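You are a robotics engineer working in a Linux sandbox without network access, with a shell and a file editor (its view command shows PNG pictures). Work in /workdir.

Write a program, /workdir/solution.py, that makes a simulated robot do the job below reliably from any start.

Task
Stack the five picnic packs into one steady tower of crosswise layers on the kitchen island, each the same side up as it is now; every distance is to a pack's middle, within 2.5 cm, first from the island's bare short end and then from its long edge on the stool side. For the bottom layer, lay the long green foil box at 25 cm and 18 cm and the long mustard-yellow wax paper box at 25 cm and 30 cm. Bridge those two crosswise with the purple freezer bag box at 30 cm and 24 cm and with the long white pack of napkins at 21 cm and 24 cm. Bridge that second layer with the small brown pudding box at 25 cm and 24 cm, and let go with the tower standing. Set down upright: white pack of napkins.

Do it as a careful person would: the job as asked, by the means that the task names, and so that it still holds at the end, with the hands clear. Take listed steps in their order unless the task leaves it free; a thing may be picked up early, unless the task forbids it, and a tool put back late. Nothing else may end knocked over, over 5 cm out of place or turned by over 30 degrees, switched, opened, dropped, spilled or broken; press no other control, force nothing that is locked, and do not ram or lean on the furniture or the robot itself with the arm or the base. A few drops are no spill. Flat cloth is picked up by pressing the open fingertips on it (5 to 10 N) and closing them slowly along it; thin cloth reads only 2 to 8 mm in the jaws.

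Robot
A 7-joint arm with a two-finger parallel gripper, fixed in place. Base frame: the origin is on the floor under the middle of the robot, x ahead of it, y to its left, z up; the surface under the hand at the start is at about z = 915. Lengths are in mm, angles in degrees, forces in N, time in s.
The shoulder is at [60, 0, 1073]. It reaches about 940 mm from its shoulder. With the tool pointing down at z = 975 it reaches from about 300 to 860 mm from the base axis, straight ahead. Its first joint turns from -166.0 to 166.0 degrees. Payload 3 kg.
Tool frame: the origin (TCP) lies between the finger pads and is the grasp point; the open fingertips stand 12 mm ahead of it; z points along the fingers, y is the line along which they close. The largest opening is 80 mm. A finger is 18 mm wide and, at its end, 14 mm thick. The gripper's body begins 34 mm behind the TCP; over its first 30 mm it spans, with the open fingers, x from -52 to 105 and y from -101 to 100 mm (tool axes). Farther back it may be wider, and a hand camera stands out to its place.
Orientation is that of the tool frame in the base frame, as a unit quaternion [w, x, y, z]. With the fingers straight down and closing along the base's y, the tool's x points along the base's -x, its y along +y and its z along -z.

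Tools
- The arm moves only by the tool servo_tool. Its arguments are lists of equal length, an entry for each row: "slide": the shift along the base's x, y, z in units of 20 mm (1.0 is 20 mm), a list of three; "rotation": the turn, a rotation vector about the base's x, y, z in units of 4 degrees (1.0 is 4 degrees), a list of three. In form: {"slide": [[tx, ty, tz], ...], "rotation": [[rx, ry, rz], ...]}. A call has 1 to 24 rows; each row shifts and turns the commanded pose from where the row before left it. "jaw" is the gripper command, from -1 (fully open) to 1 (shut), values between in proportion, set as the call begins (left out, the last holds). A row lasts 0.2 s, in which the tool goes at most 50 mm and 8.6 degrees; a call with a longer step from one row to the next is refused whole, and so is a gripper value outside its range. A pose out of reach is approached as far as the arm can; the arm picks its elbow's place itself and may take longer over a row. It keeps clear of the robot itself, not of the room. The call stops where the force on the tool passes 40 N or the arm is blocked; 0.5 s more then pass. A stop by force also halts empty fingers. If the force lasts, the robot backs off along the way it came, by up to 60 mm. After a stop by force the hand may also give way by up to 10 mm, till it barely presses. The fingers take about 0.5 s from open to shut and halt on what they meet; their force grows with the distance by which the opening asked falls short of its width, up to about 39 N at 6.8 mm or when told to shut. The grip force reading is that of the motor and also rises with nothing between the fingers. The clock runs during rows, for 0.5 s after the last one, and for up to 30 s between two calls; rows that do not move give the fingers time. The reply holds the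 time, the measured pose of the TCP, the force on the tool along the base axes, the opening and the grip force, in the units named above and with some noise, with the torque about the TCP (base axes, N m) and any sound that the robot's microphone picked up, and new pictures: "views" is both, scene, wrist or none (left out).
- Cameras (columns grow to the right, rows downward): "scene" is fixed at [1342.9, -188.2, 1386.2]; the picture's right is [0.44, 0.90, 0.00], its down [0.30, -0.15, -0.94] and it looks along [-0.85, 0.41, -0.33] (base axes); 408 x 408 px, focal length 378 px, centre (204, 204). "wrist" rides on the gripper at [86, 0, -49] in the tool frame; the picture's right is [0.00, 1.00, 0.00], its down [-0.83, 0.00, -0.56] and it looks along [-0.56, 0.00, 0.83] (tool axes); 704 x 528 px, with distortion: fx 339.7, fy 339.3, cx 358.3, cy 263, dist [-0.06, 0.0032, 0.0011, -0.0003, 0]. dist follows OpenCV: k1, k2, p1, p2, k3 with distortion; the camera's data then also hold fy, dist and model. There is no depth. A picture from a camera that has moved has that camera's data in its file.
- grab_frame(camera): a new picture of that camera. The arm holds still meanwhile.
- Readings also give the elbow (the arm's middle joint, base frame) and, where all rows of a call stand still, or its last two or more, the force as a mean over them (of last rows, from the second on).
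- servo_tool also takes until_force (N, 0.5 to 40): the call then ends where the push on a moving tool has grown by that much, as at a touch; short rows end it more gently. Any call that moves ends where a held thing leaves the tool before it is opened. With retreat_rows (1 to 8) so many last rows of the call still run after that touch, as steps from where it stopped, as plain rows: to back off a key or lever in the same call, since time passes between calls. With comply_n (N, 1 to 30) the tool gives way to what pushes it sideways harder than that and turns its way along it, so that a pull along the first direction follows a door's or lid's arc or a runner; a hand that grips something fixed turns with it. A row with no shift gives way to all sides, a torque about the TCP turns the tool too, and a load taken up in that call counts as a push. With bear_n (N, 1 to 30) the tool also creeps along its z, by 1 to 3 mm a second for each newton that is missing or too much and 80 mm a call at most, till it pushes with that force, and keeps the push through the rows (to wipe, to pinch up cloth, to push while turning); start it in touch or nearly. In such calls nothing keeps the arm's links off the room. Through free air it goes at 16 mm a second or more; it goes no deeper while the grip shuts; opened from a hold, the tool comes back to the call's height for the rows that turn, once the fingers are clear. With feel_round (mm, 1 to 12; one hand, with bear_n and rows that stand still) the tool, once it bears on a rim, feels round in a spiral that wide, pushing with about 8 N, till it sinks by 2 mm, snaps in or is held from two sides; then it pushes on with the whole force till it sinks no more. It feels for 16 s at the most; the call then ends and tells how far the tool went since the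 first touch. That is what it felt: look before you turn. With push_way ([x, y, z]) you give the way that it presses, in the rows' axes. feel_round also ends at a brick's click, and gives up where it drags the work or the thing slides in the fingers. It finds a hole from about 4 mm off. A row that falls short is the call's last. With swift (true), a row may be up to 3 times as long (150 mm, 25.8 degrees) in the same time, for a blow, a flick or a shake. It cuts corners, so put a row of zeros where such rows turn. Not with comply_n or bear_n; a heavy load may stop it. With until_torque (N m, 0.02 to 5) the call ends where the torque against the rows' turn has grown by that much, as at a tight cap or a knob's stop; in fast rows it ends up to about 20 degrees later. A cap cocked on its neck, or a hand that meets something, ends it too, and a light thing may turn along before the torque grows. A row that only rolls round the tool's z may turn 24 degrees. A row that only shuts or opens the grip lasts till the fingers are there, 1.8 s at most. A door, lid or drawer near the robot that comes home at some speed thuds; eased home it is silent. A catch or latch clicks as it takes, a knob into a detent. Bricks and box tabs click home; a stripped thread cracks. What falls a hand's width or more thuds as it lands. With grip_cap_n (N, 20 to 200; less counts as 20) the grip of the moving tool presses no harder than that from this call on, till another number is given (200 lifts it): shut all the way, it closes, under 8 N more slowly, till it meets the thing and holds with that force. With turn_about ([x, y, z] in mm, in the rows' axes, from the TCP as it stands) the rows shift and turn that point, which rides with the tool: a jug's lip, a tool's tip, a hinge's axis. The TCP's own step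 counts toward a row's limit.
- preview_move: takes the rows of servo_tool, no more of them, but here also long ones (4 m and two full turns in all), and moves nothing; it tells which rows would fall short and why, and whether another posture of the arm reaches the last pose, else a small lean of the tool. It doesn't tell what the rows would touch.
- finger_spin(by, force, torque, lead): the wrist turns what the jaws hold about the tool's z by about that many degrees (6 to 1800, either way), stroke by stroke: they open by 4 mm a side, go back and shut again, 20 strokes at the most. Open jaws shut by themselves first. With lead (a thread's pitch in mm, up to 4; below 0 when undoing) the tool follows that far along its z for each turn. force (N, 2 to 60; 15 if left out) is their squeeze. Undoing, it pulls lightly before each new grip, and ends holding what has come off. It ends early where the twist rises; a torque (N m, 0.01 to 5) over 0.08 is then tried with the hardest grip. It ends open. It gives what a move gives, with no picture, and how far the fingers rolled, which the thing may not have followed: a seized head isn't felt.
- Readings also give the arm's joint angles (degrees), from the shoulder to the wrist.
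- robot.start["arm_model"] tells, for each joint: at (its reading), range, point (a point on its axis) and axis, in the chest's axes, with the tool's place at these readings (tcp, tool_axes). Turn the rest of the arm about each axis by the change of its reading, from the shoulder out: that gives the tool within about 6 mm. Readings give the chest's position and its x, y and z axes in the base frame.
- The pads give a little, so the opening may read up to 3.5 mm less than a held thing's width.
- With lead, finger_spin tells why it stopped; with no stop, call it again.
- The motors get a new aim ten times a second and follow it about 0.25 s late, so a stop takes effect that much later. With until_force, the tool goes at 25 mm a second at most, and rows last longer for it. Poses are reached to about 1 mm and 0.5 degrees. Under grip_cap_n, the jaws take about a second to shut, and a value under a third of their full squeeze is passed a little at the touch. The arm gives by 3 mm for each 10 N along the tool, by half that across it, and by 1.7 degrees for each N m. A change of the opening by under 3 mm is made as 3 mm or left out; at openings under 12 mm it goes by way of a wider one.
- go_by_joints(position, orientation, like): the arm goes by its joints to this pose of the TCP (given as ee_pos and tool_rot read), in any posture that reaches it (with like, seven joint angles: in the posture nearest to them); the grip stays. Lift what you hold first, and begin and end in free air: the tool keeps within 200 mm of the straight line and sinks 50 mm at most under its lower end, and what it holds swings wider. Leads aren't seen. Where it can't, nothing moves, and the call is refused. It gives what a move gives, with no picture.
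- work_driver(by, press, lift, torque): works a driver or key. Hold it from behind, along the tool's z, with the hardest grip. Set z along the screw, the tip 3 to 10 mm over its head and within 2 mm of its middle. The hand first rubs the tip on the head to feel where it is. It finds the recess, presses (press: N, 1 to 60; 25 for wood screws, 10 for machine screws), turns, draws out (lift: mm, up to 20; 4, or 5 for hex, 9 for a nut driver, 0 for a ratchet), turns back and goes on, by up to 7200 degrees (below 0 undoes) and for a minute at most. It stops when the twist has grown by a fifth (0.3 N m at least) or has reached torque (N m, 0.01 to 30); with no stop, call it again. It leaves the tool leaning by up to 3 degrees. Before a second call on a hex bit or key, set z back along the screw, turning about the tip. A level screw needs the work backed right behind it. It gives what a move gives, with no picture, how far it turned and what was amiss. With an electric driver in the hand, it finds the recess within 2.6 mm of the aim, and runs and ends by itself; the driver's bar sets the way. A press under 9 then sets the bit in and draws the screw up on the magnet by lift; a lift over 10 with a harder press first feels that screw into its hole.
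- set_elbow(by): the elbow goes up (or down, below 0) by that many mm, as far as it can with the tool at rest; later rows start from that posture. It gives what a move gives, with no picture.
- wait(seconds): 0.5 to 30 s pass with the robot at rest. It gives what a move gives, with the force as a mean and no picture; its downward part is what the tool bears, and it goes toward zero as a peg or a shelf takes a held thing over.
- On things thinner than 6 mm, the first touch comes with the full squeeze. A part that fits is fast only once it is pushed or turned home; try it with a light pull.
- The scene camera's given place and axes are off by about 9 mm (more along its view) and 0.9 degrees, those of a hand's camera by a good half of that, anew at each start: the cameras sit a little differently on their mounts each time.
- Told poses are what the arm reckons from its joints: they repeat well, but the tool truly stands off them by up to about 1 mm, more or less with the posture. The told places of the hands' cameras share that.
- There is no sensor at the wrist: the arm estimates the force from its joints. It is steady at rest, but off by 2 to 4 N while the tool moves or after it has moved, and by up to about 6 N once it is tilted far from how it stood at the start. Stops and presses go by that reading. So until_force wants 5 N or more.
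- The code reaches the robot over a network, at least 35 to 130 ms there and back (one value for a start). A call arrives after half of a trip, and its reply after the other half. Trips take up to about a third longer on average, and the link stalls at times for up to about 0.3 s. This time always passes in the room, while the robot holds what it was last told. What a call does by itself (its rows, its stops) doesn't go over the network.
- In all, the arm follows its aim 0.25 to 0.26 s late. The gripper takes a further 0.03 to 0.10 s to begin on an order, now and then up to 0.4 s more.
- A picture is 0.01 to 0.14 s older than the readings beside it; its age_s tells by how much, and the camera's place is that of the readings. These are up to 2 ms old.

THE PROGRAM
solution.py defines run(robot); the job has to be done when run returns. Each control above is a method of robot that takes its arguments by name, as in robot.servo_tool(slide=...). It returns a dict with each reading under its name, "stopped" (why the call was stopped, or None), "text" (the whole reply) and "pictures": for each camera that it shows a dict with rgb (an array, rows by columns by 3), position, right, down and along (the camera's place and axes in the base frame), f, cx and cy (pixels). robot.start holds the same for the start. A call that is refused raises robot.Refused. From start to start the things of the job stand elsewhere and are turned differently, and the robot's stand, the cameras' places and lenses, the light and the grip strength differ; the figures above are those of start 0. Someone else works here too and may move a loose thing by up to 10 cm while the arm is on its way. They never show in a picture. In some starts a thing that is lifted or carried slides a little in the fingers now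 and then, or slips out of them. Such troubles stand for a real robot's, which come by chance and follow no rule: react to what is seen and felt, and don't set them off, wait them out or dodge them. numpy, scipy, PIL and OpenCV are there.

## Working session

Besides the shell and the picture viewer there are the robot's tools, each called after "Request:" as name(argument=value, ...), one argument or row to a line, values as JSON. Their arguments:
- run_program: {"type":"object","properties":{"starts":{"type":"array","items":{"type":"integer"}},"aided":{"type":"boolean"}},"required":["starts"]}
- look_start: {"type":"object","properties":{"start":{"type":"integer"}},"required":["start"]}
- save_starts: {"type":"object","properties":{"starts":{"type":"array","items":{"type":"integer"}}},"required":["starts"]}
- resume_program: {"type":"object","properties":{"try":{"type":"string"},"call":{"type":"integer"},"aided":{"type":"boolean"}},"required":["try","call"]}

Start 0 reads:
time_s: 0.0
ee_pos: [534.2, -45.2, 1298.4]
tool_rot: [0.0, 0.0, 1.0, 0.0]
contact_force: [0.0, 0.0, 0.0]
moment: [0.0, 0.0, 0.0]
gripper_width: 80.0
grasp_force: 0.1
joint angles: [-2.8, -12.9, -2.2, 99.4, -0.5, 93.5, -5.0]
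elbow: [70.1, -4.0, 1399.1]
chest position: [-0.1, 0.2, 1073.1]
chest axes: [[1.0, 0.0, 0.0], [0.0, 1.0, 0.0], [0.0, 0.0, 1.0]]
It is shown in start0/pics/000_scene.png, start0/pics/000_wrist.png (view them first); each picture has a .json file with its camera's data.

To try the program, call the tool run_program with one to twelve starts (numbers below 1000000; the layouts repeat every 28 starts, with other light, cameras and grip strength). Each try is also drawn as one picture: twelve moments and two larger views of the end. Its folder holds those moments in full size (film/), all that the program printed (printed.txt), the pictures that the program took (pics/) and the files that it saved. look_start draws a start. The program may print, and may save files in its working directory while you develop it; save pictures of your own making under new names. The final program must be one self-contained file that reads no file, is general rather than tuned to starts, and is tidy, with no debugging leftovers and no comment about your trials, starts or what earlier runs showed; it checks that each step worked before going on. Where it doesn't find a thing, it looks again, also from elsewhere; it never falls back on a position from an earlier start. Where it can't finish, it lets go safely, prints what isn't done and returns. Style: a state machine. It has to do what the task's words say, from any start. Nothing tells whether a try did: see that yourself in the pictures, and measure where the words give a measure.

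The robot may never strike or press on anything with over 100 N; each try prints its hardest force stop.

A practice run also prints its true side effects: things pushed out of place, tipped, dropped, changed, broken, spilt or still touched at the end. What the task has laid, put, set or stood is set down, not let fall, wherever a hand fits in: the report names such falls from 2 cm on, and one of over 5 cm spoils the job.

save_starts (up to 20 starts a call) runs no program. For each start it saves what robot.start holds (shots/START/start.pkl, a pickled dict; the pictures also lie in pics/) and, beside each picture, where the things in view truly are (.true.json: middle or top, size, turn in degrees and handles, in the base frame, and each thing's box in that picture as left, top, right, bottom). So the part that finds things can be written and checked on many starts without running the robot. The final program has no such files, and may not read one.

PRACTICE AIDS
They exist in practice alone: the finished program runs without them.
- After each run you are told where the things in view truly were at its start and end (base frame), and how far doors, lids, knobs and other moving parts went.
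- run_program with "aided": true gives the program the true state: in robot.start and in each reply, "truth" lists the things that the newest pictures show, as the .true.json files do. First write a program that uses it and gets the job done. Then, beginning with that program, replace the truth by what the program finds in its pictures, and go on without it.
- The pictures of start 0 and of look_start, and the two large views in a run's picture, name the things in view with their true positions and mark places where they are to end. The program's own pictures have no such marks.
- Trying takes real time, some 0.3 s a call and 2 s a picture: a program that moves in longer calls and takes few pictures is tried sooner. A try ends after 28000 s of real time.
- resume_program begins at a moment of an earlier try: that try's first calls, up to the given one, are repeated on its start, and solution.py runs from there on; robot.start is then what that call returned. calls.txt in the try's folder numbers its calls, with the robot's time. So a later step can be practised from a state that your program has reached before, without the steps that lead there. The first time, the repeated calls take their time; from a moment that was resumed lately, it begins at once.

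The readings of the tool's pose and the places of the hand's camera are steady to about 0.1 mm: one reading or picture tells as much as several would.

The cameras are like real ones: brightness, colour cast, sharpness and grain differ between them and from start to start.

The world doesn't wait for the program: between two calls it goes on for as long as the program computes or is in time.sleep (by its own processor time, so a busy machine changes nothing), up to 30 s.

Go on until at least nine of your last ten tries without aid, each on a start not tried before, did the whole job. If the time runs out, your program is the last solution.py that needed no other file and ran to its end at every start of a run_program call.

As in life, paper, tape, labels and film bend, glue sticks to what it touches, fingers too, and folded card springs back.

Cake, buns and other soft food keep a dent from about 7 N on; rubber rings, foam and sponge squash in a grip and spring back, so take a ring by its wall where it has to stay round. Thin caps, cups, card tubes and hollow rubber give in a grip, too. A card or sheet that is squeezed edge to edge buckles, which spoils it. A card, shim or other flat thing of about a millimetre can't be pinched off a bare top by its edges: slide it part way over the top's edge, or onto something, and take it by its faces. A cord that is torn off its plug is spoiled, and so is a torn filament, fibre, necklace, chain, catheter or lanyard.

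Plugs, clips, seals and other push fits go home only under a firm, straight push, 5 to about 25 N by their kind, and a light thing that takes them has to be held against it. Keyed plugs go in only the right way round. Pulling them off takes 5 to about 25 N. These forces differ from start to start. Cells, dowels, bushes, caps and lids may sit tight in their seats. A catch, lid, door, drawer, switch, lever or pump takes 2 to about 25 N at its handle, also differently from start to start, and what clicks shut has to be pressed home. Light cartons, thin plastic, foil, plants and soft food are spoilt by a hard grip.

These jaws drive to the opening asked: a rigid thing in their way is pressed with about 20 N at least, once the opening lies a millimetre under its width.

```bash
cd /workdir; ls -laR . | head -50; cat start0/pics/*.json; nproc; free -g; python3 -c "import cv2, numpy, scipy; print(cv2.__version__, numpy.__version__, scipy.__version__)"; python3 --version
```

```text
.:
total 16
drwxr-xr-x  4 agent agent 4096 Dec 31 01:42 .
drwxr-xr-x 22 root  root  4096 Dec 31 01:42 ..
drwxr-xr-x  2 agent agent 4096 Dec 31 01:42 pics
drwxr-xr-x  3 agent agent 4096 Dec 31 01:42 start0

./pics:
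total 8
drwxr-xr-x 2 agent agent 4096 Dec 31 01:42 .
drwxr-xr-x 4 agent agent 4096 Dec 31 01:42 ..

./start0:
total 12
drwxr-xr-x 3 agent agent 4096 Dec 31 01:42 .
drwxr-xr-x 4 agent agent 4096 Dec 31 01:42 ..
drwxr-xr-x 2 agent agent 4096 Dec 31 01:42 pics

./start0/pics:
total 924
drwxr-xr-x 2 agent agent   4096 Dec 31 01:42 .
drwxr-xr-x 3 agent agent   4096 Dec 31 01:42 ..
-rw-r--r-- 1 agent agent    193 Jan  1  1970 000_scene.json
-rw-r--r-- 1 agent agent 311213 Jan  1  1970 000_scene.png
-rw-r--r-- 1 agent agent    271 Jan  1  1970 000_wrist.json
-rw-r--r-- 1 agent agent 617573 Jan  1  1970 000_wrist.png
{"position": [1342.9, -188.2, 1386.2], "right": [0.438, 0.899, 0.0], "down": [0.2992, -0.1457, -0.943], "along": [-0.8477, 0.413, -0.3328], "f": 377.7, "cx": 204.0, "cy": 204.0, "age_s": 0.048}{"position": [447.1, -45.0, 1347.3], "right": [0.0002, 1.0, -0.0016], "down": [0.8272, 0.0008, 0.5619], "along": [0.5619, -0.0015, -0.8272], "f": 339.7, "cx": 358.3, "cy": 263.0, "fy": 339.3, "dist": [-0.06, 0.0032, 0.0011, -0.0003, 0], "model": "radial", "age_s": 0.048}2
               total        used        free      shared  buff/cache   available
Mem:               3           0           3           0           0           3
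Swap:              0           0           0
4.12.0 2.3.5 1.16.1
Python 3.13.15
```

View /workdir/start0/pics/000_scene.png

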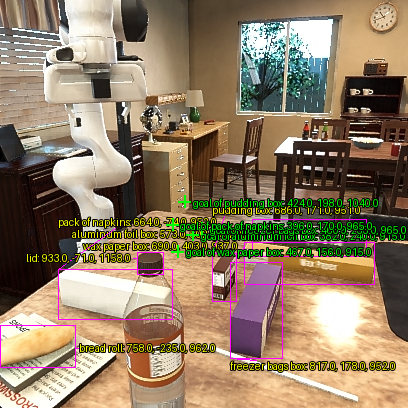

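View /workdir/start0/pics/000_wrist.png

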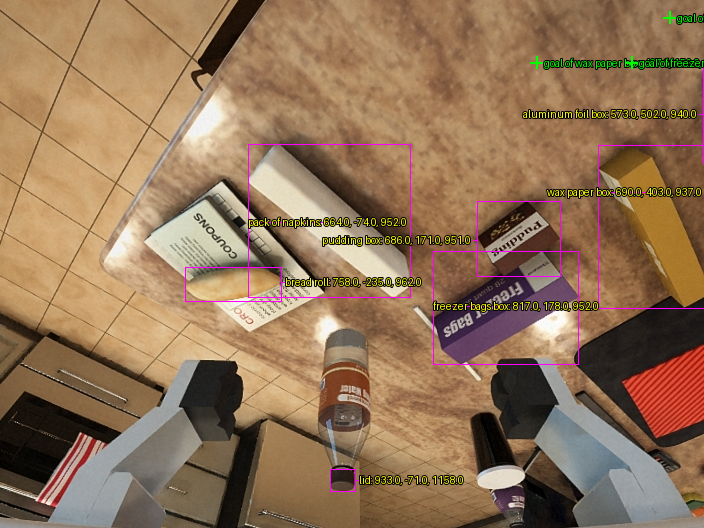

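Request:
save_starts(
  starts=[0,1,2,3,4,5,6,7,8,9,10,11,12,13,14,15,16,17,18,19],
)

```text
shots/0: start.pkl, pics/000_scene.true.json, pics/000_wrist.true.json
shots/1: start.pkl, pics/000_scene.true.json, pics/000_wrist.true.json
shots/2: start.pkl, pics/000_scene.true.json, pics/000_wrist.true.json
shots/3: start.pkl, pics/000_scene.true.json, pics/000_wrist.true.json
shots/4: start.pkl, pics/000_scene.true.json, pics/000_wrist.true.json
shots/5: start.pkl, pics/000_scene.true.json, pics/000_wrist.true.json
shots/6: start.pkl, pics/000_scene.true.json, pics/000_wrist.true.json
shots/7: start.pkl, pics/000_scene.true.json, pics/000_wrist.true.json
shots/8: start.pkl, pics/000_scene.true.json, pics/000_wrist.true.json
shots/9: start.pkl, pics/000_scene.true.json, pics/000_wrist.true.json
shots/10: start.pkl, pics/000_scene.true.json, pics/000_wrist.true.json
shots/11: start.pkl, pics/000_scene.true.json, pics/000_wrist.true.json
shots/12: start.pkl, pics/000_scene.true.json, pics/000_wrist.true.json
shots/13: start.pkl, pics/000_scene.true.json, pics/000_wrist.true.json
shots/14: start.pkl, pics/000_scene.true.json, pics/000_wrist.true.json
shots/15: start.pkl, pics/000_scene.true.json, pics/000_wrist.true.json
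shots/16: start.pkl, pics/000_scene.true.json, pics/000_wrist.true.json
shots/17: start.pkl, pics/000_scene.true.json, pics/000_wrist.true.json
shots/18: start.pkl, pics/000_scene.true.json, pics/000_wrist.true.json
shots/19: start.pkl, pics/000_scene.true.json, pics/000_wrist.true.json
```

Request:
look_start(
  start=1,
)

```text
time_s: 0.0
ee_pos: [250.4, 487.3, 1248.2]
tool_rot: [0.0, 0.0, 1.0, 0.0]
contact_force: [0.0, 0.0, 0.0]
moment: [0.0, 0.0, 0.0]
gripper_width: 80.0
grasp_force: 0.1
joint angles: [67.6, -6.4, 1.0, 99.9, 0.1, 86.4, 68.6]
elbow: [77.1, 44.1, 1396.1]
chest position: [-0.1, -0.0, 1073.0]
chest axes: [[1.0, 0.0, 0.0], [0.0, 1.0, 0.0], [0.0, 0.0, 1.0]]
pictures: runs/002_start1/pics/000_scene.png, runs/002_start1/pics/000_wrist.png
```

Request:
save_starts(
  starts=[20,21,22,23,24,25,26,27,28,29,30,31,32,33,34,35,36,37,38,39],
)

```text
shots/20: start.pkl, pics/000_scene.true.json, pics/000_wrist.true.json
shots/21: start.pkl, pics/000_scene.true.json, pics/000_wrist.true.json
shots/22: start.pkl, pics/000_scene.true.json, pics/000_wrist.true.json
shots/23: start.pkl, pics/000_scene.true.json, pics/000_wrist.true.json
shots/24: start.pkl, pics/000_scene.true.json, pics/000_wrist.true.json
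shots/25: start.pkl, pics/000_scene.true.json, pics/000_wrist.true.json
shots/26: start.pkl, pics/000_scene.true.json, pics/000_wrist.true.json
shots/27: start.pkl, pics/000_scene.true.json, pics/000_wrist.true.json
shots/28: start.pkl, pics/000_scene.true.json, pics/000_wrist.true.json
shots/29: start.pkl, pics/000_scene.true.json, pics/000_wrist.true.json
shots/30: start.pkl, pics/000_scene.true.json, pics/000_wrist.true.json
shots/31: start.pkl, pics/000_scene.true.json, pics/000_wrist.true.json
shots/32: start.pkl, pics/000_scene.true.json, pics/000_wrist.true.json
shots/33: start.pkl, pics/000_scene.true.json, pics/000_wrist.true.json
shots/34: start.pkl, pics/000_scene.true.json, pics/000_wrist.true.json
shots/35: start.pkl, pics/000_scene.true.json, pics/000_wrist.true.json
shots/36: start.pkl, pics/000_scene.true.json, pics/000_wrist.true.json
shots/37: start.pkl, pics/000_scene.true.json, pics/000_wrist.true.json
shots/38: start.pkl, pics/000_scene.true.json, pics/000_wrist.true.json
shots/39: start.pkl, pics/000_scene.true.json, pics/000_wrist.true.json
```

```bash
cd /workdir; ls -R shots/0 runs; cat shots/0/pics/*.true.json; python3 -c "
import pickle
d=pickle.load(open('shots/0/start.pkl','rb'))
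for k,v in d.items():
    if k=='pictures':
        for c,p in v.items():
            print(c,{a:(b if a!='rgb' else b.shape) for a,b in p.items()})
    else: print(k,repr(v))
"
```

```text
runs:
002_start1

runs/002_start1:
pics

runs/002_start1/pics:
000_scene.json
000_scene.png
000_wrist.json
000_wrist.png

shots/0:
pics
start.pkl

shots/0/pics:
000_scene.json
000_scene.png
000_scene.true.json
000_wrist.json
000_wrist.png
000_wrist.true.json
{"time_s": 0.0, "things": [{"name": "aluminum foil box", "centre": [573.0, 502.0, 940.0], "size": [310.0, 50.0, 50.0], "yaw": -135.0, "tilt": 0, "foot_top_z": [915.0, 965.0], "box": [252, 219, 366, 256]}, {"name": "island end", "top": [573.0, 219.0, 915.0], "size": [640.0, 540.0], "yaw": -135.0}, {"name": "wax paper box", "centre": [690.0, 403.0, 937.0], "size": [310.0, 45.0, 45.0], "yaw": -135.0, "tilt": 0, "foot_top_z": [915.0, 960.0], "box": [244, 242, 374, 284]}, {"name": "freezer bags box", "centre": [817.0, 178.0, 952.0], "size": [210.0, 55.0, 75.0], "yaw": -45.0, "tilt": 0, "foot_top_z": [915.0, 990.0], "box": [230, 262, 282, 358]}, {"name": "pack of napkins", "centre": [664.0, -74.0, 952.0], "size": [250.0, 36.0, 75.0], "yaw": -135.0, "tilt": 0, "foot_top_z": [915.0, 990.0], "box": [58, 269, 172, 319]}, {"name": "pudding box", "centre": [686.0, 171.0, 951.0], "size": [85.0, 30.0, 72.0], "yaw": -45.0, "tilt": 0, "foot_top_z": [915.0, 987.0], "box": [212, 253, 236, 301]}, {"name": "lid", "centre": [933.0, -71.0, 1158.0], "size": [32.0, 32.0, 16.0], "yaw": -135.0, "tilt": 0, "foot_top_z": [1150.0, 1166.0], "box": [137, 252, 163, 274]}, {"name": "bread roll", "centre": [758.0, -235.0, 962.0], "corners": [[778.0, -302.0, 957.0], [763.0, -169.0, 956.0], [742.0, -168.0, 961.0], [760.0, -307.0, 955.0]], "top_z": 981.0, "box": [0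, 325, 75, 367]}]}{"time_s": 0.0, "things": [{"name": "aluminum foil box", "centre": [573.0, 502.0, 940.0], "size": [310.0, 50.0, 50.0], "yaw": -135.0, "tilt": 0, "foot_top_z": [915.0, 965.0], "box": [703, 62, 732, 163]}, {"name": "island end", "top": [573.0, 219.0, 915.0], "size": [640.0, 540.0], "yaw": -135.0}, {"name": "wax paper box", "centre": [690.0, 403.0, 937.0], "size": [310.0, 45.0, 45.0], "yaw": -135.0, "tilt": 0, "foot_top_z": [915.0, 960.0], "box": [598, 145, 711, 308]}, {"name": "freezer bags box", "centre": [817.0, 178.0, 952.0], "size": [210.0, 55.0, 75.0], "yaw": -45.0, "tilt": 0, "foot_top_z": [915.0, 990.0], "box": [433, 251, 578, 364]}, {"name": "pack of napkins", "centre": [664.0, -74.0, 952.0], "size": [250.0, 36.0, 75.0], "yaw": -135.0, "tilt": 0, "foot_top_z": [915.0, 990.0], "box": [248, 144, 410, 297]}, {"name": "pudding box", "centre": [686.0, 171.0, 951.0], "size": [85.0, 30.0, 72.0], "yaw": -45.0, "tilt": 0, "foot_top_z": [915.0, 987.0], "box": [477, 201, 560, 276]}, {"name": "lid", "centre": [933.0, -71.0, 1158.0], "size": [32.0, 32.0, 16.0], "yaw": -135.0, "tilt": 0, "foot_top_z": [1150.0, 1166.0], "box": [330, 469, 355, 491]}, {"name": "bread roll", "centre": [758.0, -235.0, 962.0], "corners": [[778.0, -302.0, 957.0], [763.0, -169.0, 956.0], [742.0, -168.0, 961.0], [760.0, -307.0, 955.0]], "top_z": 981.0, "box": [185, 267, 281, 301]}]}stopped None
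text 'time_s: 0.0\nee_pos: [534.2, -45.2, 1298.4]\ntool_rot: [0.0, 0.0, 1.0, 0.0]\ncontact_force: [0.0, 0.0, 0.0]\nmoment: [0.0, 0.0, 0.0]\ngripper_width: 80.0\ngrasp_force: 0.1\njoint angles: [-2.8, -12.9, -2.2, 99.4, -0.5, 93.5, -5.0]\nelbow: [70.1, -4.0, 1399.1]\nchest position: [-0.1, 0.2, 1073.1]\nchest axes: [[1.0, 0.0, 0.0], [0.0, 1.0, 0.0], [0.0, 0.0, 1.0]]'
time_s 0.0
ee_pos [534.2, -45.2, 1298.4]
tool_rot [0.0, 0.0, 1.0, 0.0]
contact_force [0.0, 0.0, 0.0]
moment [0.0, 0.0, 0.0]
gripper_width 80.0
grasp_force 0.1
joint angles [-2.8, -12.9, -2.2, 99.4, -0.5, 93.5, -5.0]
elbow [70.1, -4.0, 1399.1]
chest position [-0.1, 0.2, 1073.1]
chest axes [[1.0, 0.0, 0.0], [0.0, 1.0, 0.0], [0.0, 0.0, 1.0]]
scene {'position': array([1342.9, -188.2, 1386.2]), 'right': array([0.438, 0.899, 0.   ]), 'down': array([ 0.2992, -0.1457, -0.943 ]), 'along': array([-0.8477,  0.413 , -0.3328]), 'f': 377.7, 'cx': 204.0, 'cy': 204.0, 'age_s': 0.048, 'rgb': (408, 408, 3)}
wrist {'position': array([ 447.1,  -45. , 1347.3]), 'right': array([ 2.0e-04,  1.0e+00, -1.6e-03]), 'down': array([8.272e-01, 8.000e-04, 5.619e-01]), 'along': array([ 0.5619, -0.0015, -0.8272]), 'f': 339.7, 'cx': 358.3, 'cy': 263.0, 'fy': 339.3, 'dist': array([-0.06  ,  0.0032,  0.0011, -0.0003,  0.    ]), 'model': 'radial', 'age_s': 0.048, 'rgb': (528, 704, 3)}
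arm_model {'at': [-2.81, -12.9, -2.22, 99.36, -0.5, 93.53, -5.01], 'range': [[-164.0, 164.0], [-99.0, 99.0], [-164.0, 164.0], [6.0, 174.0], [-164.0, 164.0], [-33.0, 179.0], [-209.0, 119.0]], 'point': [[60.0, 0.0, 0.0], [60.0, 0.0, 0.0], [-10.4, 3.5, 308.0], [69.7, -3.7, 326.4], [446.4, -37.4, 432.4], [446.4, -37.4, 432.4], [534.0, -45.1, 325.4]], 'axis': [[0.0, 0.0, 1.0], [0.0491, 0.9988, 0.0], [-0.2229, 0.011, 0.9748], [0.0867, 0.9962, 0.0086], [0.9943, -0.0871, 0.0614], [0.0873, 0.9962, -0.0001], [-0.0001, -0.0001, -1.0]], 'slides': [False, False, False, False, False, False, False], 'tcp': [534.0, -45.1, 225.4], 'tool_axes': [[-1.0, 0.0, 0.0001], [0.0, 1.0, -0.0001], [-0.0001, -0.0001, -1.0]]}
```

View /workdir/runs/002_start1/pics/000_scene.png

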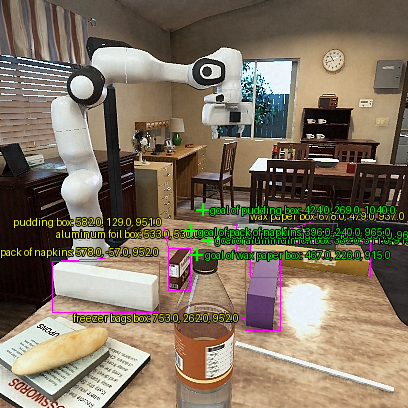

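View /workdir/runs/002_start1/pics/000_wrist.png

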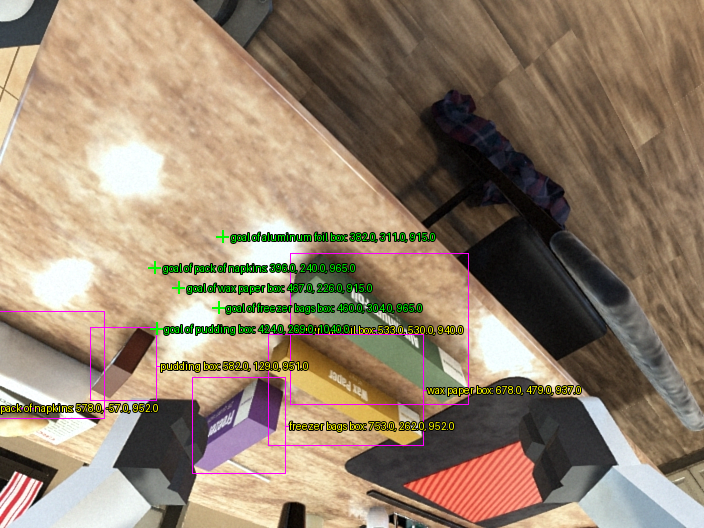

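```bash
cd /workdir; mkdir -p dev; cat > dev/tab.py <<'E'
import pickle,json,numpy as np
for s in range(40):
    d=pickle.load(open(f'shots/{s}/start.pkl','rb'))
    T={}
    for c in('scene','wrist'):
        for t in json.load(open(f'shots/{s}/pics/000_{c}.true.json'))['things']: T[t['name']]=t
    print(s,d['ee_pos'],d['tool_rot'],'scene',d['pictures']['scene']['position'],d['pictures']['scene']['f'], 'wf',d['pictures']['wrist']['f'],d['pictures']['wrist']['rgb'].shape,d['pictures']['scene']['rgb'].shape, d['chest position'])
    for n,t in T.items():
        print('    ',n,t.get('centre',t.get('top')),t.get('size'),t.get('yaw'),t.get('tilt'))
E
python3 dev/tab.py | head -250
```

```text
0 [534.2, -45.2, 1298.4] [0.0, 0.0, 1.0, 0.0] scene [1342.9 -188.2 1386.2] 377.7 wf 339.7 (528, 704, 3) (408, 408, 3) [-0.1, 0.2, 1073.1]
     aluminum foil box [573.0, 502.0, 940.0] [310.0, 50.0, 50.0] -135.0 0
     island end [573.0, 219.0, 915.0] [640.0, 540.0] -135.0 None
     wax paper box [690.0, 403.0, 937.0] [310.0, 45.0, 45.0] -135.0 0
     freezer bags box [817.0, 178.0, 952.0] [210.0, 55.0, 75.0] -45.0 0
     pack of napkins [664.0, -74.0, 952.0] [250.0, 36.0, 75.0] -135.0 0
     pudding box [686.0, 171.0, 951.0] [85.0, 30.0, 72.0] -45.0 0
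     lid [933.0, -71.0, 1158.0] [32.0, 32.0, 16.0] -135.0 0
     bread roll [758.0, -235.0, 962.0] None None None
1 [250.4, 487.3, 1248.2] [0.0, 0.0, 1.0, 0.0] scene [1259.  -189.9 1344.7] 323.0 wf 339.7 (528, 704, 3) (408, 408, 3) [-0.1, -0.0, 1073.0]
     aluminum foil box [533.0, 530.0, 940.0] [310.0, 50.0, 50.0] -135.0 0
     island end [573.0, 290.0, 915.0] [640.0, 540.0] -135.0 None
     wax paper box [678.0, 479.0, 937.0] [310.0, 45.0, 45.0] -135.0 0
     freezer bags box [753.0, 262.0, 952.0] [210.0, 55.0, 75.0] -45.0 0
     pack of napkins [578.0, -57.0, 952.0] [250.0, 36.0, 75.0] -135.0 0
     pudding box [582.0, 129.0, 951.0] [85.0, 30.0, 72.0] -45.0 0
2 [410.8, -5.1, 1300.8] [0.0, 0.001, 1.0, 0.0] scene [1355.   104.4 1445.4] 355.2 wf 339.7 (528, 704, 3) (408, 408, 3) [0.1, -0.1, 1073.0]
     aluminum foil box [473.0, 439.0, 940.0] [310.0, 50.0, 50.0] -135.0 0
     island end [537.0, 184.0, 915.0] [640.0, 540.0] -135.0 None
     wax paper box [629.0, 375.0, 937.0] [310.0, 45.0, 45.0] -135.0 0
     freezer bags box [714.0, 163.0, 952.0] [210.0, 55.0, 75.0] -45.0 0
     pack of napkins [551.0, -185.0, 952.0] [250.0, 36.0, 75.0] -135.0 0
     pudding box [592.0, 86.0, 951.0] [85.0, 30.0, 72.0] -45.0 0
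3 [434.5, -98.6, 1326.7] [0.0, 0.0, 1.0, 0.0] scene [ 776.9 -555.8 1462. ] 421.2 wf 339.7 (528, 704, 3) (408, 408, 3) [0.0, -0.0, 1073.1]
     aluminum foil box [508.0, 542.0, 940.0] [310.0, 50.0, 50.0] -135.0 0
     island end [608.0, 255.0, 915.0] [640.0, 540.0] -135.0 None
     wax paper box [700.0, 446.0, 937.0] [310.0, 45.0, 45.0] -135.0 0
     freezer bags box [813.0, 205.0, 952.0] [210.0, 55.0, 75.0] -45.0 0
     pack of napkins [640.0, -50.0, 952.0] [250.0, 36.0, 75.0] -135.0 0
     pudding box [708.0, 165.0, 951.0] [85.0, 30.0, 72.0] -45.0 0
4 [479.1, -52.7, 1267.1] [0.0, 0.0, 1.0, 0.0] scene [1372.1  -81.3 1403.3] 376.0 wf 339.7 (528, 704, 3) (408, 408, 3) [-0.1, 0.0, 1073.1]
     aluminum foil box [573.0, 502.0, 940.0] [310.0, 50.0, 50.0] -135.0 0
     island end [573.0, 219.0, 915.0] [640.0, 540.0] -135.0 None
     wax paper box [700.0, 382.0, 937.0] [310.0, 45.0, 45.0] -135.0 0
     freezer bags box [800.0, 186.0, 952.0] [210.0, 55.0, 75.0] -45.0 0
     pack of napkins [672.0, 1.0, 952.0] [250.0, 36.0, 75.0] -135.0 0
     pudding box [649.0, 89.0, 951.0] [85.0, 30.0, 72.0] -45.0 0
5 [352.8, 284.9, 1271.6] [0.0, 0.0, 1.0, 0.0] scene [ 693.3 -640.2 1500.1] 418.0 wf 339.7 (528, 704, 3) (408, 408, 3) [-0.1, 0.1, 1073.0]
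     aluminum foil box [573.0, 502.0, 940.0] [310.0, 50.0, 50.0] -135.0 0
     island end [573.0, 219.0, 915.0] [640.0, 540.0] -135.0 None
     wax paper box [727.0, 373.0, 937.0] [310.0, 45.0, 45.0] -135.0 0
     freezer bags box [819.0, 194.0, 952.0] [210.0, 55.0, 75.0] -45.0 0
     pack of napkins [590.0, -107.0, 952.0] [250.0, 36.0, 75.0] -135.0 0
     pudding box [686.0, 143.0, 951.0] [85.0, 30.0, 72.0] -45.0 0
6 [-124.2, 469.0, 1264.6] [0.0, -0.001, 1.0, 0.0] scene [1044.4  266.2 1369.3] 396.5 wf 339.7 (528, 704, 3) (408, 408, 3) [0.1, -0.1, 1073.1]
     aluminum foil box [5.0, 702.0, 940.0] [310.0, 50.0, 50.0] -90.0 0
     island end [250.0, 560.0, 915.0] [640.0, 540.0] -90.0 None
     wax paper box [198.0, 767.0, 937.0] [310.0, 45.0, 45.0] -90.0 0
     freezer bags box [409.0, 649.0, 952.0] [210.0, 55.0, 75.0] 0.0 0
     pack of napkins [481.0, 366.0, 952.0] [250.0, 36.0, 75.0] -90.0 0
     pudding box [343.0, 541.0, 951.0] [85.0, 30.0, 72.0] 0.0 0
7 [223.1, 458.6, 1314.0] [0.0, -0.001, 1.0, -0.001] scene [ 750.8 -597.6 1440.1] 415.4 wf 339.7 (528, 704, 3) (408, 408, 3) [-0.1, 0.1, 1073.0]
     aluminum foil box [511.0, 457.0, 940.0] [310.0, 50.0, 50.0] -135.0 0
     island end [573.0, 219.0, 915.0] [640.0, 540.0] -135.0 None
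     wax paper box [706.0, 390.0, 937.0] [310.0, 45.0, 45.0] -135.0 0
     freezer bags box [738.0, 190.0, 952.0] [210.0, 55.0, 75.0] -45.0 0
     pack of napkins [609.0, 2.0, 952.0] [250.0, 36.0, 75.0] -135.0 0
     pudding box [585.0, 106.0, 951.0] [85.0, 30.0, 72.0] -45.0 0
8 [535.7, -73.4, 1308.4] [0.0, 0.0, 1.0, 0.0] scene [ 270.1  988.4 1468.3] 382.3 wf 339.7 (528, 704, 3) (408, 408, 3) [-0.2, 0.0, 1073.2]
     aluminum foil box [539.0, 399.0, 940.0] [310.0, 50.0, 50.0] -135.0 0
     island end [537.0, 184.0, 915.0] [640.0, 540.0] -135.0 None
     wax paper box [655.0, 377.0, 937.0] [310.0, 45.0, 45.0] -135.0 0
     freezer bags box [708.0, 174.0, 952.0] [210.0, 55.0, 75.0] -45.0 0
     pack of napkins [558.0, -134.0, 952.0] [250.0, 36.0, 75.0] -135.0 0
     pudding box [613.0, 156.0, 951.0] [85.0, 30.0, 72.0] -45.0 0
     lid [898.0, -106.0, 1158.0] [32.0, 32.0, 16.0] -135.0 0
     bread roll [723.0, -270.0, 962.0] None None None
9 [230.2, 409.4, 1257.3] [0.0, 0.0, 1.0, 0.0] scene [ 904.8 -838.7 1575.1] 560.5 wf 339.7 (528, 704, 3) (408, 408, 3) [0.0, -0.2, 1073.0]
     aluminum foil box [562.0, 484.0, 940.0] [310.0, 50.0, 50.0] -135.0 0
     island end [573.0, 290.0, 915.0] [640.0, 540.0] -135.0 None
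     wax paper box [695.0, 456.0, 937.0] [310.0, 45.0, 45.0] -135.0 0
     freezer bags box [735.0, 257.0, 952.0] [210.0, 55.0, 75.0] -45.0 0
     pack of napkins [583.0, 3.0, 952.0] [250.0, 36.0, 75.0] -135.0 0
     pudding box [646.0, 206.0, 951.0] [85.0, 30.0, 72.0] -45.0 0
10 [210.0, 459.1, 1249.1] [0.0, 0.0, 1.0, 0.0] scene [-371.  1140.7 1336.6] 419.9 wf 339.7 (528, 704, 3) (408, 408, 3) [0.1, -0.1, 1073.1]
     aluminum foil box [114.0, 645.0, 940.0] [310.0, 50.0, 50.0] -90.0 0
     island end [250.0, 510.0, 915.0] [640.0, 540.0] -90.0 None
     wax paper box [278.0, 732.0, 937.0] [310.0, 45.0, 45.0] -90.0 0
     freezer bags box [430.0, 620.0, 952.0] [210.0, 55.0, 75.0] 0.0 0
     pack of napkins [508.0, 444.0, 952.0] [250.0, 36.0, 75.0] -90.0 0
     pudding box [413.0, 507.0, 951.0] [85.0, 30.0, 72.0] 0.0 0
11 [470.8, 262.2, 1316.9] [0.0, 0.0, 1.0, 0.0] scene [1314.3 -292.  1387.1] 373.1 wf 339.7 (528, 704, 3) (408, 408, 3) [-0.0, 0.1, 1073.0]
     aluminum foil box [559.0, 426.0, 940.0] [310.0, 50.0, 50.0] -135.0 0
     island end [573.0, 219.0, 915.0] [640.0, 540.0] -135.0 None
     wax paper box [665.0, 410.0, 937.0] [310.0, 45.0, 45.0] -135.0 0
     freezer bags box [748.0, 173.0, 952.0] [210.0, 55.0, 75.0] -45.0 0
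     pack of napkins [540.0, -106.0, 952.0] [250.0, 36.0, 75.0] -135.0 0
     pudding box [669.0, 123.0, 951.0] [85.0, 30.0, 72.0] -45.0 0
12 [352.6, 234.9, 1230.3] [0.0, 0.0, 1.0, 0.0] scene [ 927.6 1057.5 1468.6] 441.6 wf 339.7 (528, 704, 3) (408, 408, 3) [0.1, -0.1, 1073.1]
     aluminum foil box [49.0, 694.0, 940.0] [310.0, 50.0, 50.0] -90.0 0
     island end [250.0, 560.0, 915.0] [640.0, 540.0] -90.0 None
     wax paper box [180.0, 760.0, 937.0] [310.0, 45.0, 45.0] -90.0 0
     freezer bags box [446.0, 668.0, 952.0] [210.0, 55.0, 75.0] 0.0 0
     pack of napkins [441.0, 485.0, 952.0] [250.0, 36.0, 75.0] -90.0 0
     pudding box [334.0, 568.0, 951.0] [85.0, 30.0, 72.0] 0.0 0
13 [427.3, 283.0, 1257.0] [0.003, 0.001, 1.0, 0.0] scene [ 534.6 -317.2 1361. ] 420.4 wf 339.7 (528, 704, 3) (408, 408, 3) [-0.1, -0.0, 1072.9]
     aluminum foil box [118.0, 646.0, 940.0] [310.0, 50.0, 50.0] -90.0 0
     island end [250.0, 510.0, 915.0] [640.0, 540.0] -90.0 None
     wax paper box [230.0, 728.0, 937.0] [310.0, 45.0, 45.0] -90.0 0
     freezer bags box [415.0, 630.0, 952.0] [210.0, 55.0, 75.0] 0.0 0
     pack of napkins [437.0, 403.0, 952.0] [250.0, 36.0, 75.0] -90.0 0
     pudding box [318.0, 536.0, 951.0] [85.0, 30.0, 72.0] 0.0 0
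     bread roll [702.0, 320.0, 962.0] None None None
     lid [710.0, 560.0, 1158.0] [32.0, 32.0, 16.0] -90.0 0
     coupon book [695.0, 285.0, 937.0] [170.0, 110.0, 18.0] -106.0 0
     crossword book [700.0, 315.0, 921.0] [230.0, 170.0, 13.0] -102.0 0
14 [539.6, 108.3, 1314.3] [-0.001, 0.001, 1.0, 0.0] scene [ 995.5 -547.1 1465.1] 362.5 wf 339.7 (528, 704, 3) (408, 408, 3) [0.1, 0.1, 1073.0]
     aluminum foil box [509.0, 414.0, 940.0] [310.0, 50.0, 50.0] -135.0 0
     island end [537.0, 184.0, 915.0] [640.0, 540.0] -135.0 None
     wax paper box [694.0, 330.0, 937.0] [310.0, 45.0, 45.0] -135.0 0
     freezer bags box [713.0, 127.0, 952.0] [210.0, 55.0, 75.0] -45.0 0
     pack of napkins [540.0, -160.0, 952.0] [250.0, 36.0, 75.0] -135.0 0
     pudding box [594.0, 130.0, 951.0] [85.0, 30.0, 72.0] -45.0 0
     lid [898.0, -106.0, 1158.0] [32.0, 32.0, 16.0] -135.0 0
15 [345.5, -318.6, 1244.0] [0.001, 0.001, 1.0, 0.001] scene [  238.1 -1017.4  1478.6] 446.7 wf 339.7 (528, 704, 3) (408, 408, 3) [0.0, -0.0, 1073.2]
     aluminum foil box [760.0, -50.0, 940.0] [310.0, 50.0, 50.0] -180.0 0
     island end [560.0, -250.0, 915.0] [640.0, 540.0] -180.0 None
     wax paper box [770.0, -187.0, 937.0] [310.0, 45.0, 45.0] -180.0 0
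     freezer bags box [690.0, -438.0, 952.0] [210.0, 55.0, 75.0] -90.0 0
     pack of napkins [442.0, -470.0, 952.0] [250.0, 36.0, 75.0] -180.0 0
     pudding box [550.0, -388.0, 951.0] [85.0, 30.0, 72.0] -90.0 0
16 [324.7, 387.5, 1260.1] [0.0, 0.0, 1.0, 0.0] scene [ 834.2 -883.8 1583.8] 560.5 wf 339.7 (528, 704, 3) (408, 408, 3) [0.0, 0.2, 1072.9]
     aluminum foil box [545.0, 524.0, 940.0] [310.0, 50.0, 50.0] -135.0 0
     island end [608.0, 255.0, 915.0] [640.0, 540.0] -135.0 None
     wax paper box [744.0, 412.0, 937.0] [310.0, 45.0, 45.0] -135.0 0
     freezer bags box [793.0, 197.0, 952.0] [210.0, 55.0, 75.0] -45.0 0
     pack of napkins [636.0, -27.0, 952.0] [250.0, 36.0, 75.0] -135.0 0
     pudding box [725.0, 161.0, 951.0] [85.0, 30.0, 72.0] -45.0 0
17 [404.8, -64.2, 1267.1] [0.0, 0.0, 1.0, 0.0] scene [1402.6   34.7 1348.4] 415.3 wf 339.7 (528, 704, 3) (408, 408, 3) [-0.0, 0.1, 1073.0]
     aluminum foil box [537.0, 467.0, 940.0] [310.0, 50.0, 50.0] -135.0 0
     island end [537.0, 184.0, 915.0] [640.0, 540.0] -135.0 None
     wax paper box [680.0, 349.0, 937.0] [310.0, 45.0, 45.0] -135.0 0
     freezer bags box [785.0, 178.0, 952.0] [210.0, 55.0, 75.0] -45.0 0
     pack of napkins [709.0, -16.0, 952.0] [250.0, 36.0, 75.0] -135.0 0
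     pudding box [675.0, 114.0, 951.0] [85.0, 30.0, 72.0] -45.0 0
18 [412.0, 82.1, 1227.1] [0.001, -0.001, 1.0, -0.001] scene [1054.1 -873.  1579.5] 560.5 wf 339.7 (528, 704, 3) (408, 408, 3) [0.0, -0.0, 1072.9]
     aluminum foil box [643.0, 502.0, 940.0] [310.0, 50.0, 50.0] -135.0 0
     island end [643.0, 219.0, 915.0] [640.0, 540.0] -135.0 None
     wax paper box [791.0, 381.0, 937.0] [310.0, 45.0, 45.0] -135.0 0
     freezer bags box [853.0, 230.0, 952.0] [210.0, 55.0, 75.0] -45.0 0
     pack of napkins [745.0, 18.0, 952.0] [250.0, 36.0, 75.0] -135.0 0
     pudding box [796.0, 199.0, 951.0] [85.0, 30.0, 72.0] -45.0 0
19 [449.7, -24.7, 1287.6] [0.0, 0.001, 1.0, 0.0] scene [ 586.2 1049.  1491.3] 405.4 wf 339.7 (528, 704, 3) (408, 408, 3) [0.1, 0.2, 1073.0]
     aluminum foil box [588.0, 416.0, 940.0] [310.0, 50.0, 50.0] -135.0 0
     island end [573.0, 219.0, 915.0] [640.0, 540.0] -135.0 None
     wax paper box [691.0, 400.0, 937.0] [310.0, 45.0, 45.0] -135.0 0
     freezer bags box [716.0, 224.0, 952.0] [210.0, 55.0, 75.0] -45.0 0
     pack of napkins [600.0, -51.0, 952.0] [250.0, 36.0, 75.0] -135.0 0
     pudding box [633.0, 166.0, 951.0] [85.0, 30.0, 72.0] -45.0 0
20 [472.9, -117.5, 1219.0] [-0.001, 0.0, 1.0, 0.0] scene [ -58.7 -899.7 1367.2] 427.0 wf 339.7 (528, 704, 3) (408, 408, 3) [0.0, -0.1, 1073.1]
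     aluminum foil box [713.0, -120.0, 940.0] [310.0, 50.0, 50.0] -180.0 0
     island end [560.0, -250.0, 915.0] [640.0, 540.0] -180.0 None
     wax paper box [772.0, -221.0, 937.0] [310.0, 45.0, 45.0] -180.0 0
     freezer bags box [696.0, -402.0, 952.0] [210.0, 55.0, 75.0] -90.0 0
     pack of napkins [387.0, -435.0, 952.0] [250.0, 36.0, 75.0] -180.0 0
     pudding box [637.0, -376.0, 951.0] [85.0, 30.0, 72.0] -90.0 0
21 [245.2, 377.0, 1299.1] [0.0, 0.0, 1.0, 0.0] scene [1188.8  853.5 1496. ] 463.8 wf 339.7 (528, 704, 3) (408, 408, 3) [-0.1, 0.0, 1073.0]
     aluminum foil box [577.0, 485.0, 940.0] [310.0, 50.0, 50.0] -135.0 0
     island end [608.0, 255.0, 915.0] [640.0, 540.0] -135.0 None
     wax paper box [721.0, 438.0, 937.0] [310.0, 45.0, 45.0] -135.0 0
     freezer bags box [830.0, 202.0, 952.0] [210.0, 55.0, 75.0] -45.0 0
     pack of napkins [661.0, 46.0, 952.0] [250.0, 36.0, 75.0] -135.0 0
     pudding box [722.0, 209.0, 951.0] [85.0, 30.0, 72.0] -45.0 0
22 [454.8, -207.5, 1231.6] [0.0, 0.0, 1.0, 0.0] scene [ 965.  -607.7 1389.6] 441.5 wf 339.7 (528, 704, 3) (408, 408, 3) [0.0, 0.0, 1073.1]
     aluminum foil box [570.0, 410.0, 940.0] [310.0, 50.0, 50.0] -135.0 0
     island end [608.0, 184.0, 915.0] [640.0, 540.0] -135.0 None
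     wax paper box [700.0, 375.0, 937.0] [310.0, 45.0, 45.0] -135.0 0
     freezer bags box [813.0, 135.0, 952.0] [210.0, 55.0, 75.0] -45.0 0
     pack of napkins [723.0, -22.0, 952.0] [250.0, 36.0, 75.0] -135.0 0
     pudding box [700.0, 116.0, 951.0] [85.0, 30.0, 72.0] -45.0 0
     coupon book [764.0, -290.0, 937.0] [170.0, 110.0, 18.0] -151.0 0
     bread roll [793.0, -270.0, 962.0] None None None
23 [254.2, 442.7, 1305.2] [0.001, 0.0, 1.0, 0.001] scene [ 594.  1064.7 1466.2] 409.0 wf 339.7 (528, 704, 3) (408, 408, 3) [-0.0, 0.0, 1073.1]
     aluminum foil box [573.0, 502.0, 940.0] [310.0, 50.0, 50.0] -135.0 0
     island end [573.0, 219.0, 915.0] [640.0, 540.0] -135.0 None
     wax paper box [680.0, 409.0, 937.0] [310.0, 45.0, 45.0] -135.0 0
     freezer bags box [819.0, 206.0, 952.0] [210.0, 55.0, 75.0] -45.0 0
     pack of napkins [552.0, -69.0, 952.0] [250.0, 36.0, 75.0] -135.0 0
     pudding box [684.0, 100.0, 951.0] [85.0, 30.0, 72.0] -45.0 0
24 [193.4, 372.5, 1308.6] [0.0, -0.001, 1.0, 0.0] scene [ 632.6 -681.4 1267.5] 408.2 wf 339.7 (528, 704, 3) (408, 408, 3) [-0.1, -0.1, 1072.9]
     aluminum foil box [508.0, 465.0, 940.0] [310.0, 50.0, 50.0] -135.0 0
     island end [573.0, 219.0, 915.0] [640.0, 540.0] -135.0 None
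     wax paper box [665.0, 410.0, 937.0] [310.0, 45.0, 45.0] -135.0 0
     freezer bags box [751.0, 181.0, 952.0] [210.0, 55.0, 75.0] -45.0 0
     pack of napkins [527.0, -73.0, 952.0] [250.0, 36.0, 75.0] -135.0 0
     pudding box [571.0, 86.0, 951.0] [85.0, 30.0, 72.0] -45.0 0
25 [208.4, 515.5, 1268.7] [0.0, 0.001, 1.0, 0.0] scene [1014.3 -478.1 1391. ] 442.5 wf 339.7 (528, 704, 3) (408, 408, 3) [0.0, -0.1, 1073.1]
     aluminum foil box [608.0, 537.0, 940.0] [310.0, 50.0, 50.0] -135.0 0
     island end [608.0, 255.0, 915.0] [640.0, 540.0] -135.0 None
     wax paper box [729.0, 449.0, 937.0] [310.0, 45.0, 45.0] -135.0 0
     freezer bags box [785.0, 270.0, 952.0] [210.0, 55.0, 75.0] -45.0 0
     pack of napkins [670.0, 86.0, 952.0] [250.0, 36.0, 75.0] -135.0 0
     pudding box [678.0, 226.0, 951.0] [85.0, 30.0, 72.0] -45.0 0
26 [211.7, 438.7, 1288.9] [0.0, 0.0, 1.0, 0.0] scene [ 813.3 -599.6 1280.6] 421.9 wf 339.7 (528, 704, 3) (408, 408, 3) [0.1, 0.1, 1073.0]
     aluminum foil box [588.0, 462.0, 940.0] [310.0, 50.0, 50.0] -135.0 0
     island end [608.0, 255.0, 915.0] [640.0, 540.0] -135.0 None
     wax paper box [768.0, 393.0, 937.0] [310.0, 45.0, 45.0] -135.0 0
     freezer bags box [824.0, 188.0, 952.0] [210.0, 55.0, 75.0] -45.0 0
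     pack of napkins [670.0, -36.0, 952.0] [250.0, 36.0, 75.0] -135.0 0
     pudding box [660.0, 150.0, 951.0] [85.0, 30.0, 72.0] -45.0 0
27 [339.5, 261.6, 1283.5] [-0.001, 0.001, 1.0, 0.0] scene [ 500.5 -577.1 1484.2] 395.8 wf 339.7 (528, 704, 3) (408, 408, 3) [0.1, -0.0, 1073.0]
     aluminum foil box [608.0, 538.0, 940.0] [310.0, 50.0, 50.0] -135.0 0
     island end [608.0, 255.0, 915.0] [640.0, 540.0] -135.0 None
     wax paper box [732.0, 436.0, 937.0] [310.0, 45.0, 45.0] -135.0 0
     freezer bags box [839.0, 238.0, 952.0] [210.0, 55.0, 75.0] -45.0 0
     pack of napkins [661.0, -29.0, 952.0] [250.0, 36.0, 75.0] -135.0 0
     pudding box [699.0, 123.0, 951.0] [85.0, 30.0, 72.0] -45.0 0
28 [205.9, 417.0, 1304.7] [0.0, -0.002, 1.0, 0.001] scene [ 691.2 1099.  1482.3] 415.9 wf 339.7 (528, 704, 3) (408, 408, 3) [-0.1, -0.0, 1073.0]
     aluminum foil box [573.0, 502.0, 940.0] [310.0, 50.0, 50.0] -135.0 0
     island end [573.0, 219.0, 915.0] [640.0, 540.0] -135.0 None
     wax paper box [690.0, 403.0, 937.0] [310.0, 45.0, 45.0] -135.0 0
     freezer bags box [817.0, 178.0, 952.0] [210.0, 55.0, 75.0] -45.0 0
     pack of napkins [664.0, -74.0, 952.0] [250.0, 36.0, 75.0] -135.0 0
     pudding box [686.0, 171.0, 951.0] [85.0, 30.0, 72.0] -45.0 0
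29 [471.6, -34.8, 1257.0] [-0.001, 0.001, 1.0, 0.0] scene [ 577.3 1523.8 1366.3] 560.5 wf 339.7 (528, 704, 3) (408, 408, 3) [0.0, -0.1, 1073.2]
     aluminum foil box [533.0, 530.0, 940.0] [310.0, 50.0, 50.0] -135.0 0
     island end [573.0, 290.0, 915.0] [640.0, 540.0] -135.0 None
     wax paper box [678.0, 479.0, 937.0] [310.0, 45.0, 45.0] -135.0 0
     freezer bags box [753.0, 262.0, 952.0] [210.0, 55.0, 75.0] -45.0 0
     pack of napkins [578.0, -57.0, 952.0] [250.0, 36.0, 75.0] -135.0 0
     pudding box [582.0, 129.0, 951.0] [85.0, 30.0, 72.0] -45.0 0
     bread roll [758.0, -164.0, 962.0] None None None
     coupon book [728.0, -184.0, 937.0] [170.0, 110.0, 18.0] -151.0 0
30 [366.4, 175.3, 1282.2] [0.0, 0.0, 1.0, 0.0] scene [  733.8 -1059.5  1443.3] 560.5 wf 339.7 (528, 704, 3) (408, 408, 3) [-0.0, -0.1, 1072.9]
     aluminum foil box [473.0, 439.0, 940.0] [310.0, 50.0, 50.0] -135.0 0
     island end [537.0, 184.0, 915.0] [640.0, 540.0] -135.0 None
     wax paper box [629.0, 375.0, 937.0] [310.0, 45.0, 45.0] -135.0 0
     freezer bags box [714.0, 163.0, 952.0] [210.0, 55.0, 75.0] -45.0 0
     pack of napkins [551.0, -185.0, 952.0] [250.0, 36.0, 75.0] -135.0 0
     pudding box [592.0, 86.0, 951.0] [85.0, 30.0, 72.0] -45.0 0
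31 [424.9, 212.0, 1311.6] [0.0, 0.0, 1.0, 0.0] scene [1267.5 -175.  1485.8] 357.0 wf 339.7 (528, 704, 3) (408, 408, 3) [0.1, -0.1, 1073.1]
     aluminum foil box [508.0, 542.0, 940.0] [310.0, 50.0, 50.0] -135.0 0
     island end [608.0, 255.0, 915.0] [640.0, 540.0] -135.0 None
     wax paper box [700.0, 445.0, 937.0] [310.0, 45.0, 45.0] -135.0 0
     freezer bags box [813.0, 205.0, 952.0] [210.0, 55.0, 75.0] -45.0 0
     pack of napkins [640.0, -50.0, 952.0] [250.0, 36.0, 75.0] -135.0 0
     pudding box [708.0, 165.0, 951.0] [85.0, 30.0, 72.0] -45.0 0
32 [402.2, -77.0, 1319.4] [0.0, -0.001, 1.0, 0.0] scene [1161.  -375.5 1456.8] 415.4 wf 339.7 (528, 704, 3) (408, 408, 3) [0.0, 0.0, 1072.8]
     aluminum foil box [573.0, 502.0, 940.0] [310.0, 50.0, 50.0] -135.0 0
     island end [573.0, 219.0, 915.0] [640.0, 540.0] -135.0 None
     wax paper box [700.0, 382.0, 937.0] [310.0, 45.0, 45.0] -135.0 0
     freezer bags box [800.0, 186.0, 952.0] [210.0, 55.0, 75.0] -45.0 0
     pack of napkins [672.0, 1.0, 952.0] [250.0, 36.0, 75.0] -135.0 0
     pudding box [649.0, 89.0, 951.0] [85.0, 30.0, 72.0] -45.0 0
33 [495.1, 261.4, 1267.4] [0.001, 0.0, 1.0, 0.0] scene [ 962.3 -577.8 1421.8] 385.5 wf 339.7 (528, 704, 3) (408, 408, 3) [-0.0, 0.0, 1073.1]
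     aluminum foil box [573.0, 502.0, 940.0] [310.0, 50.0, 50.0] -135.0 0
     island end [573.0, 219.0, 915.0] [640.0, 540.0] -135.0 None
     wax paper box [727.0, 373.0, 937.0] [310.0, 45.0, 45.0] -135.0 0
     freezer bags box [819.0, 194.0, 952.0] [210.0, 55.0, 75.0] -45.0 0
     pack of napkins [590.0, -107.0, 952.0] [250.0, 36.0, 75.0] -135.0 0
```

```bash
cd /workdir; cat > dev/sheet.py <<'E'
import pickle,sys,numpy as np,cv2
def sheet(starts,cam,name,cols,scale):
    ims=[]
    for s in starts:
        d=pickle.load(open(f'shots/{s}/start.pkl','rb'))
        im=d['pictures'][cam]['rgb'][:,:,::-1].copy()
        im=cv2.resize(im,(int(704*scale),int(528*scale)) if cam=='wrist' else (int(408*scale),int(408*scale)),interpolation=cv2.INTER_AREA)
        cv2.putText(im,str(s),(5,22),0,0.8,(0,255,0),2)
        ims.append(im)
    while len(ims)%cols: ims.append(ims[0]*0)
    cv2.imwrite(name,np.vstack([np.hstack(ims[i:i+cols]) for i in range(0,len(ims),cols)]))
sheet(range(0,12),'wrist','dev/w0.png',3,0.75)
sheet(range(12,28),'wrist','dev/w1.png',4,0.6)
sheet(range(0,16),'scene','dev/s0.png',4,1)
E
python3 dev/sheet.py
```

```text
(no output)
```

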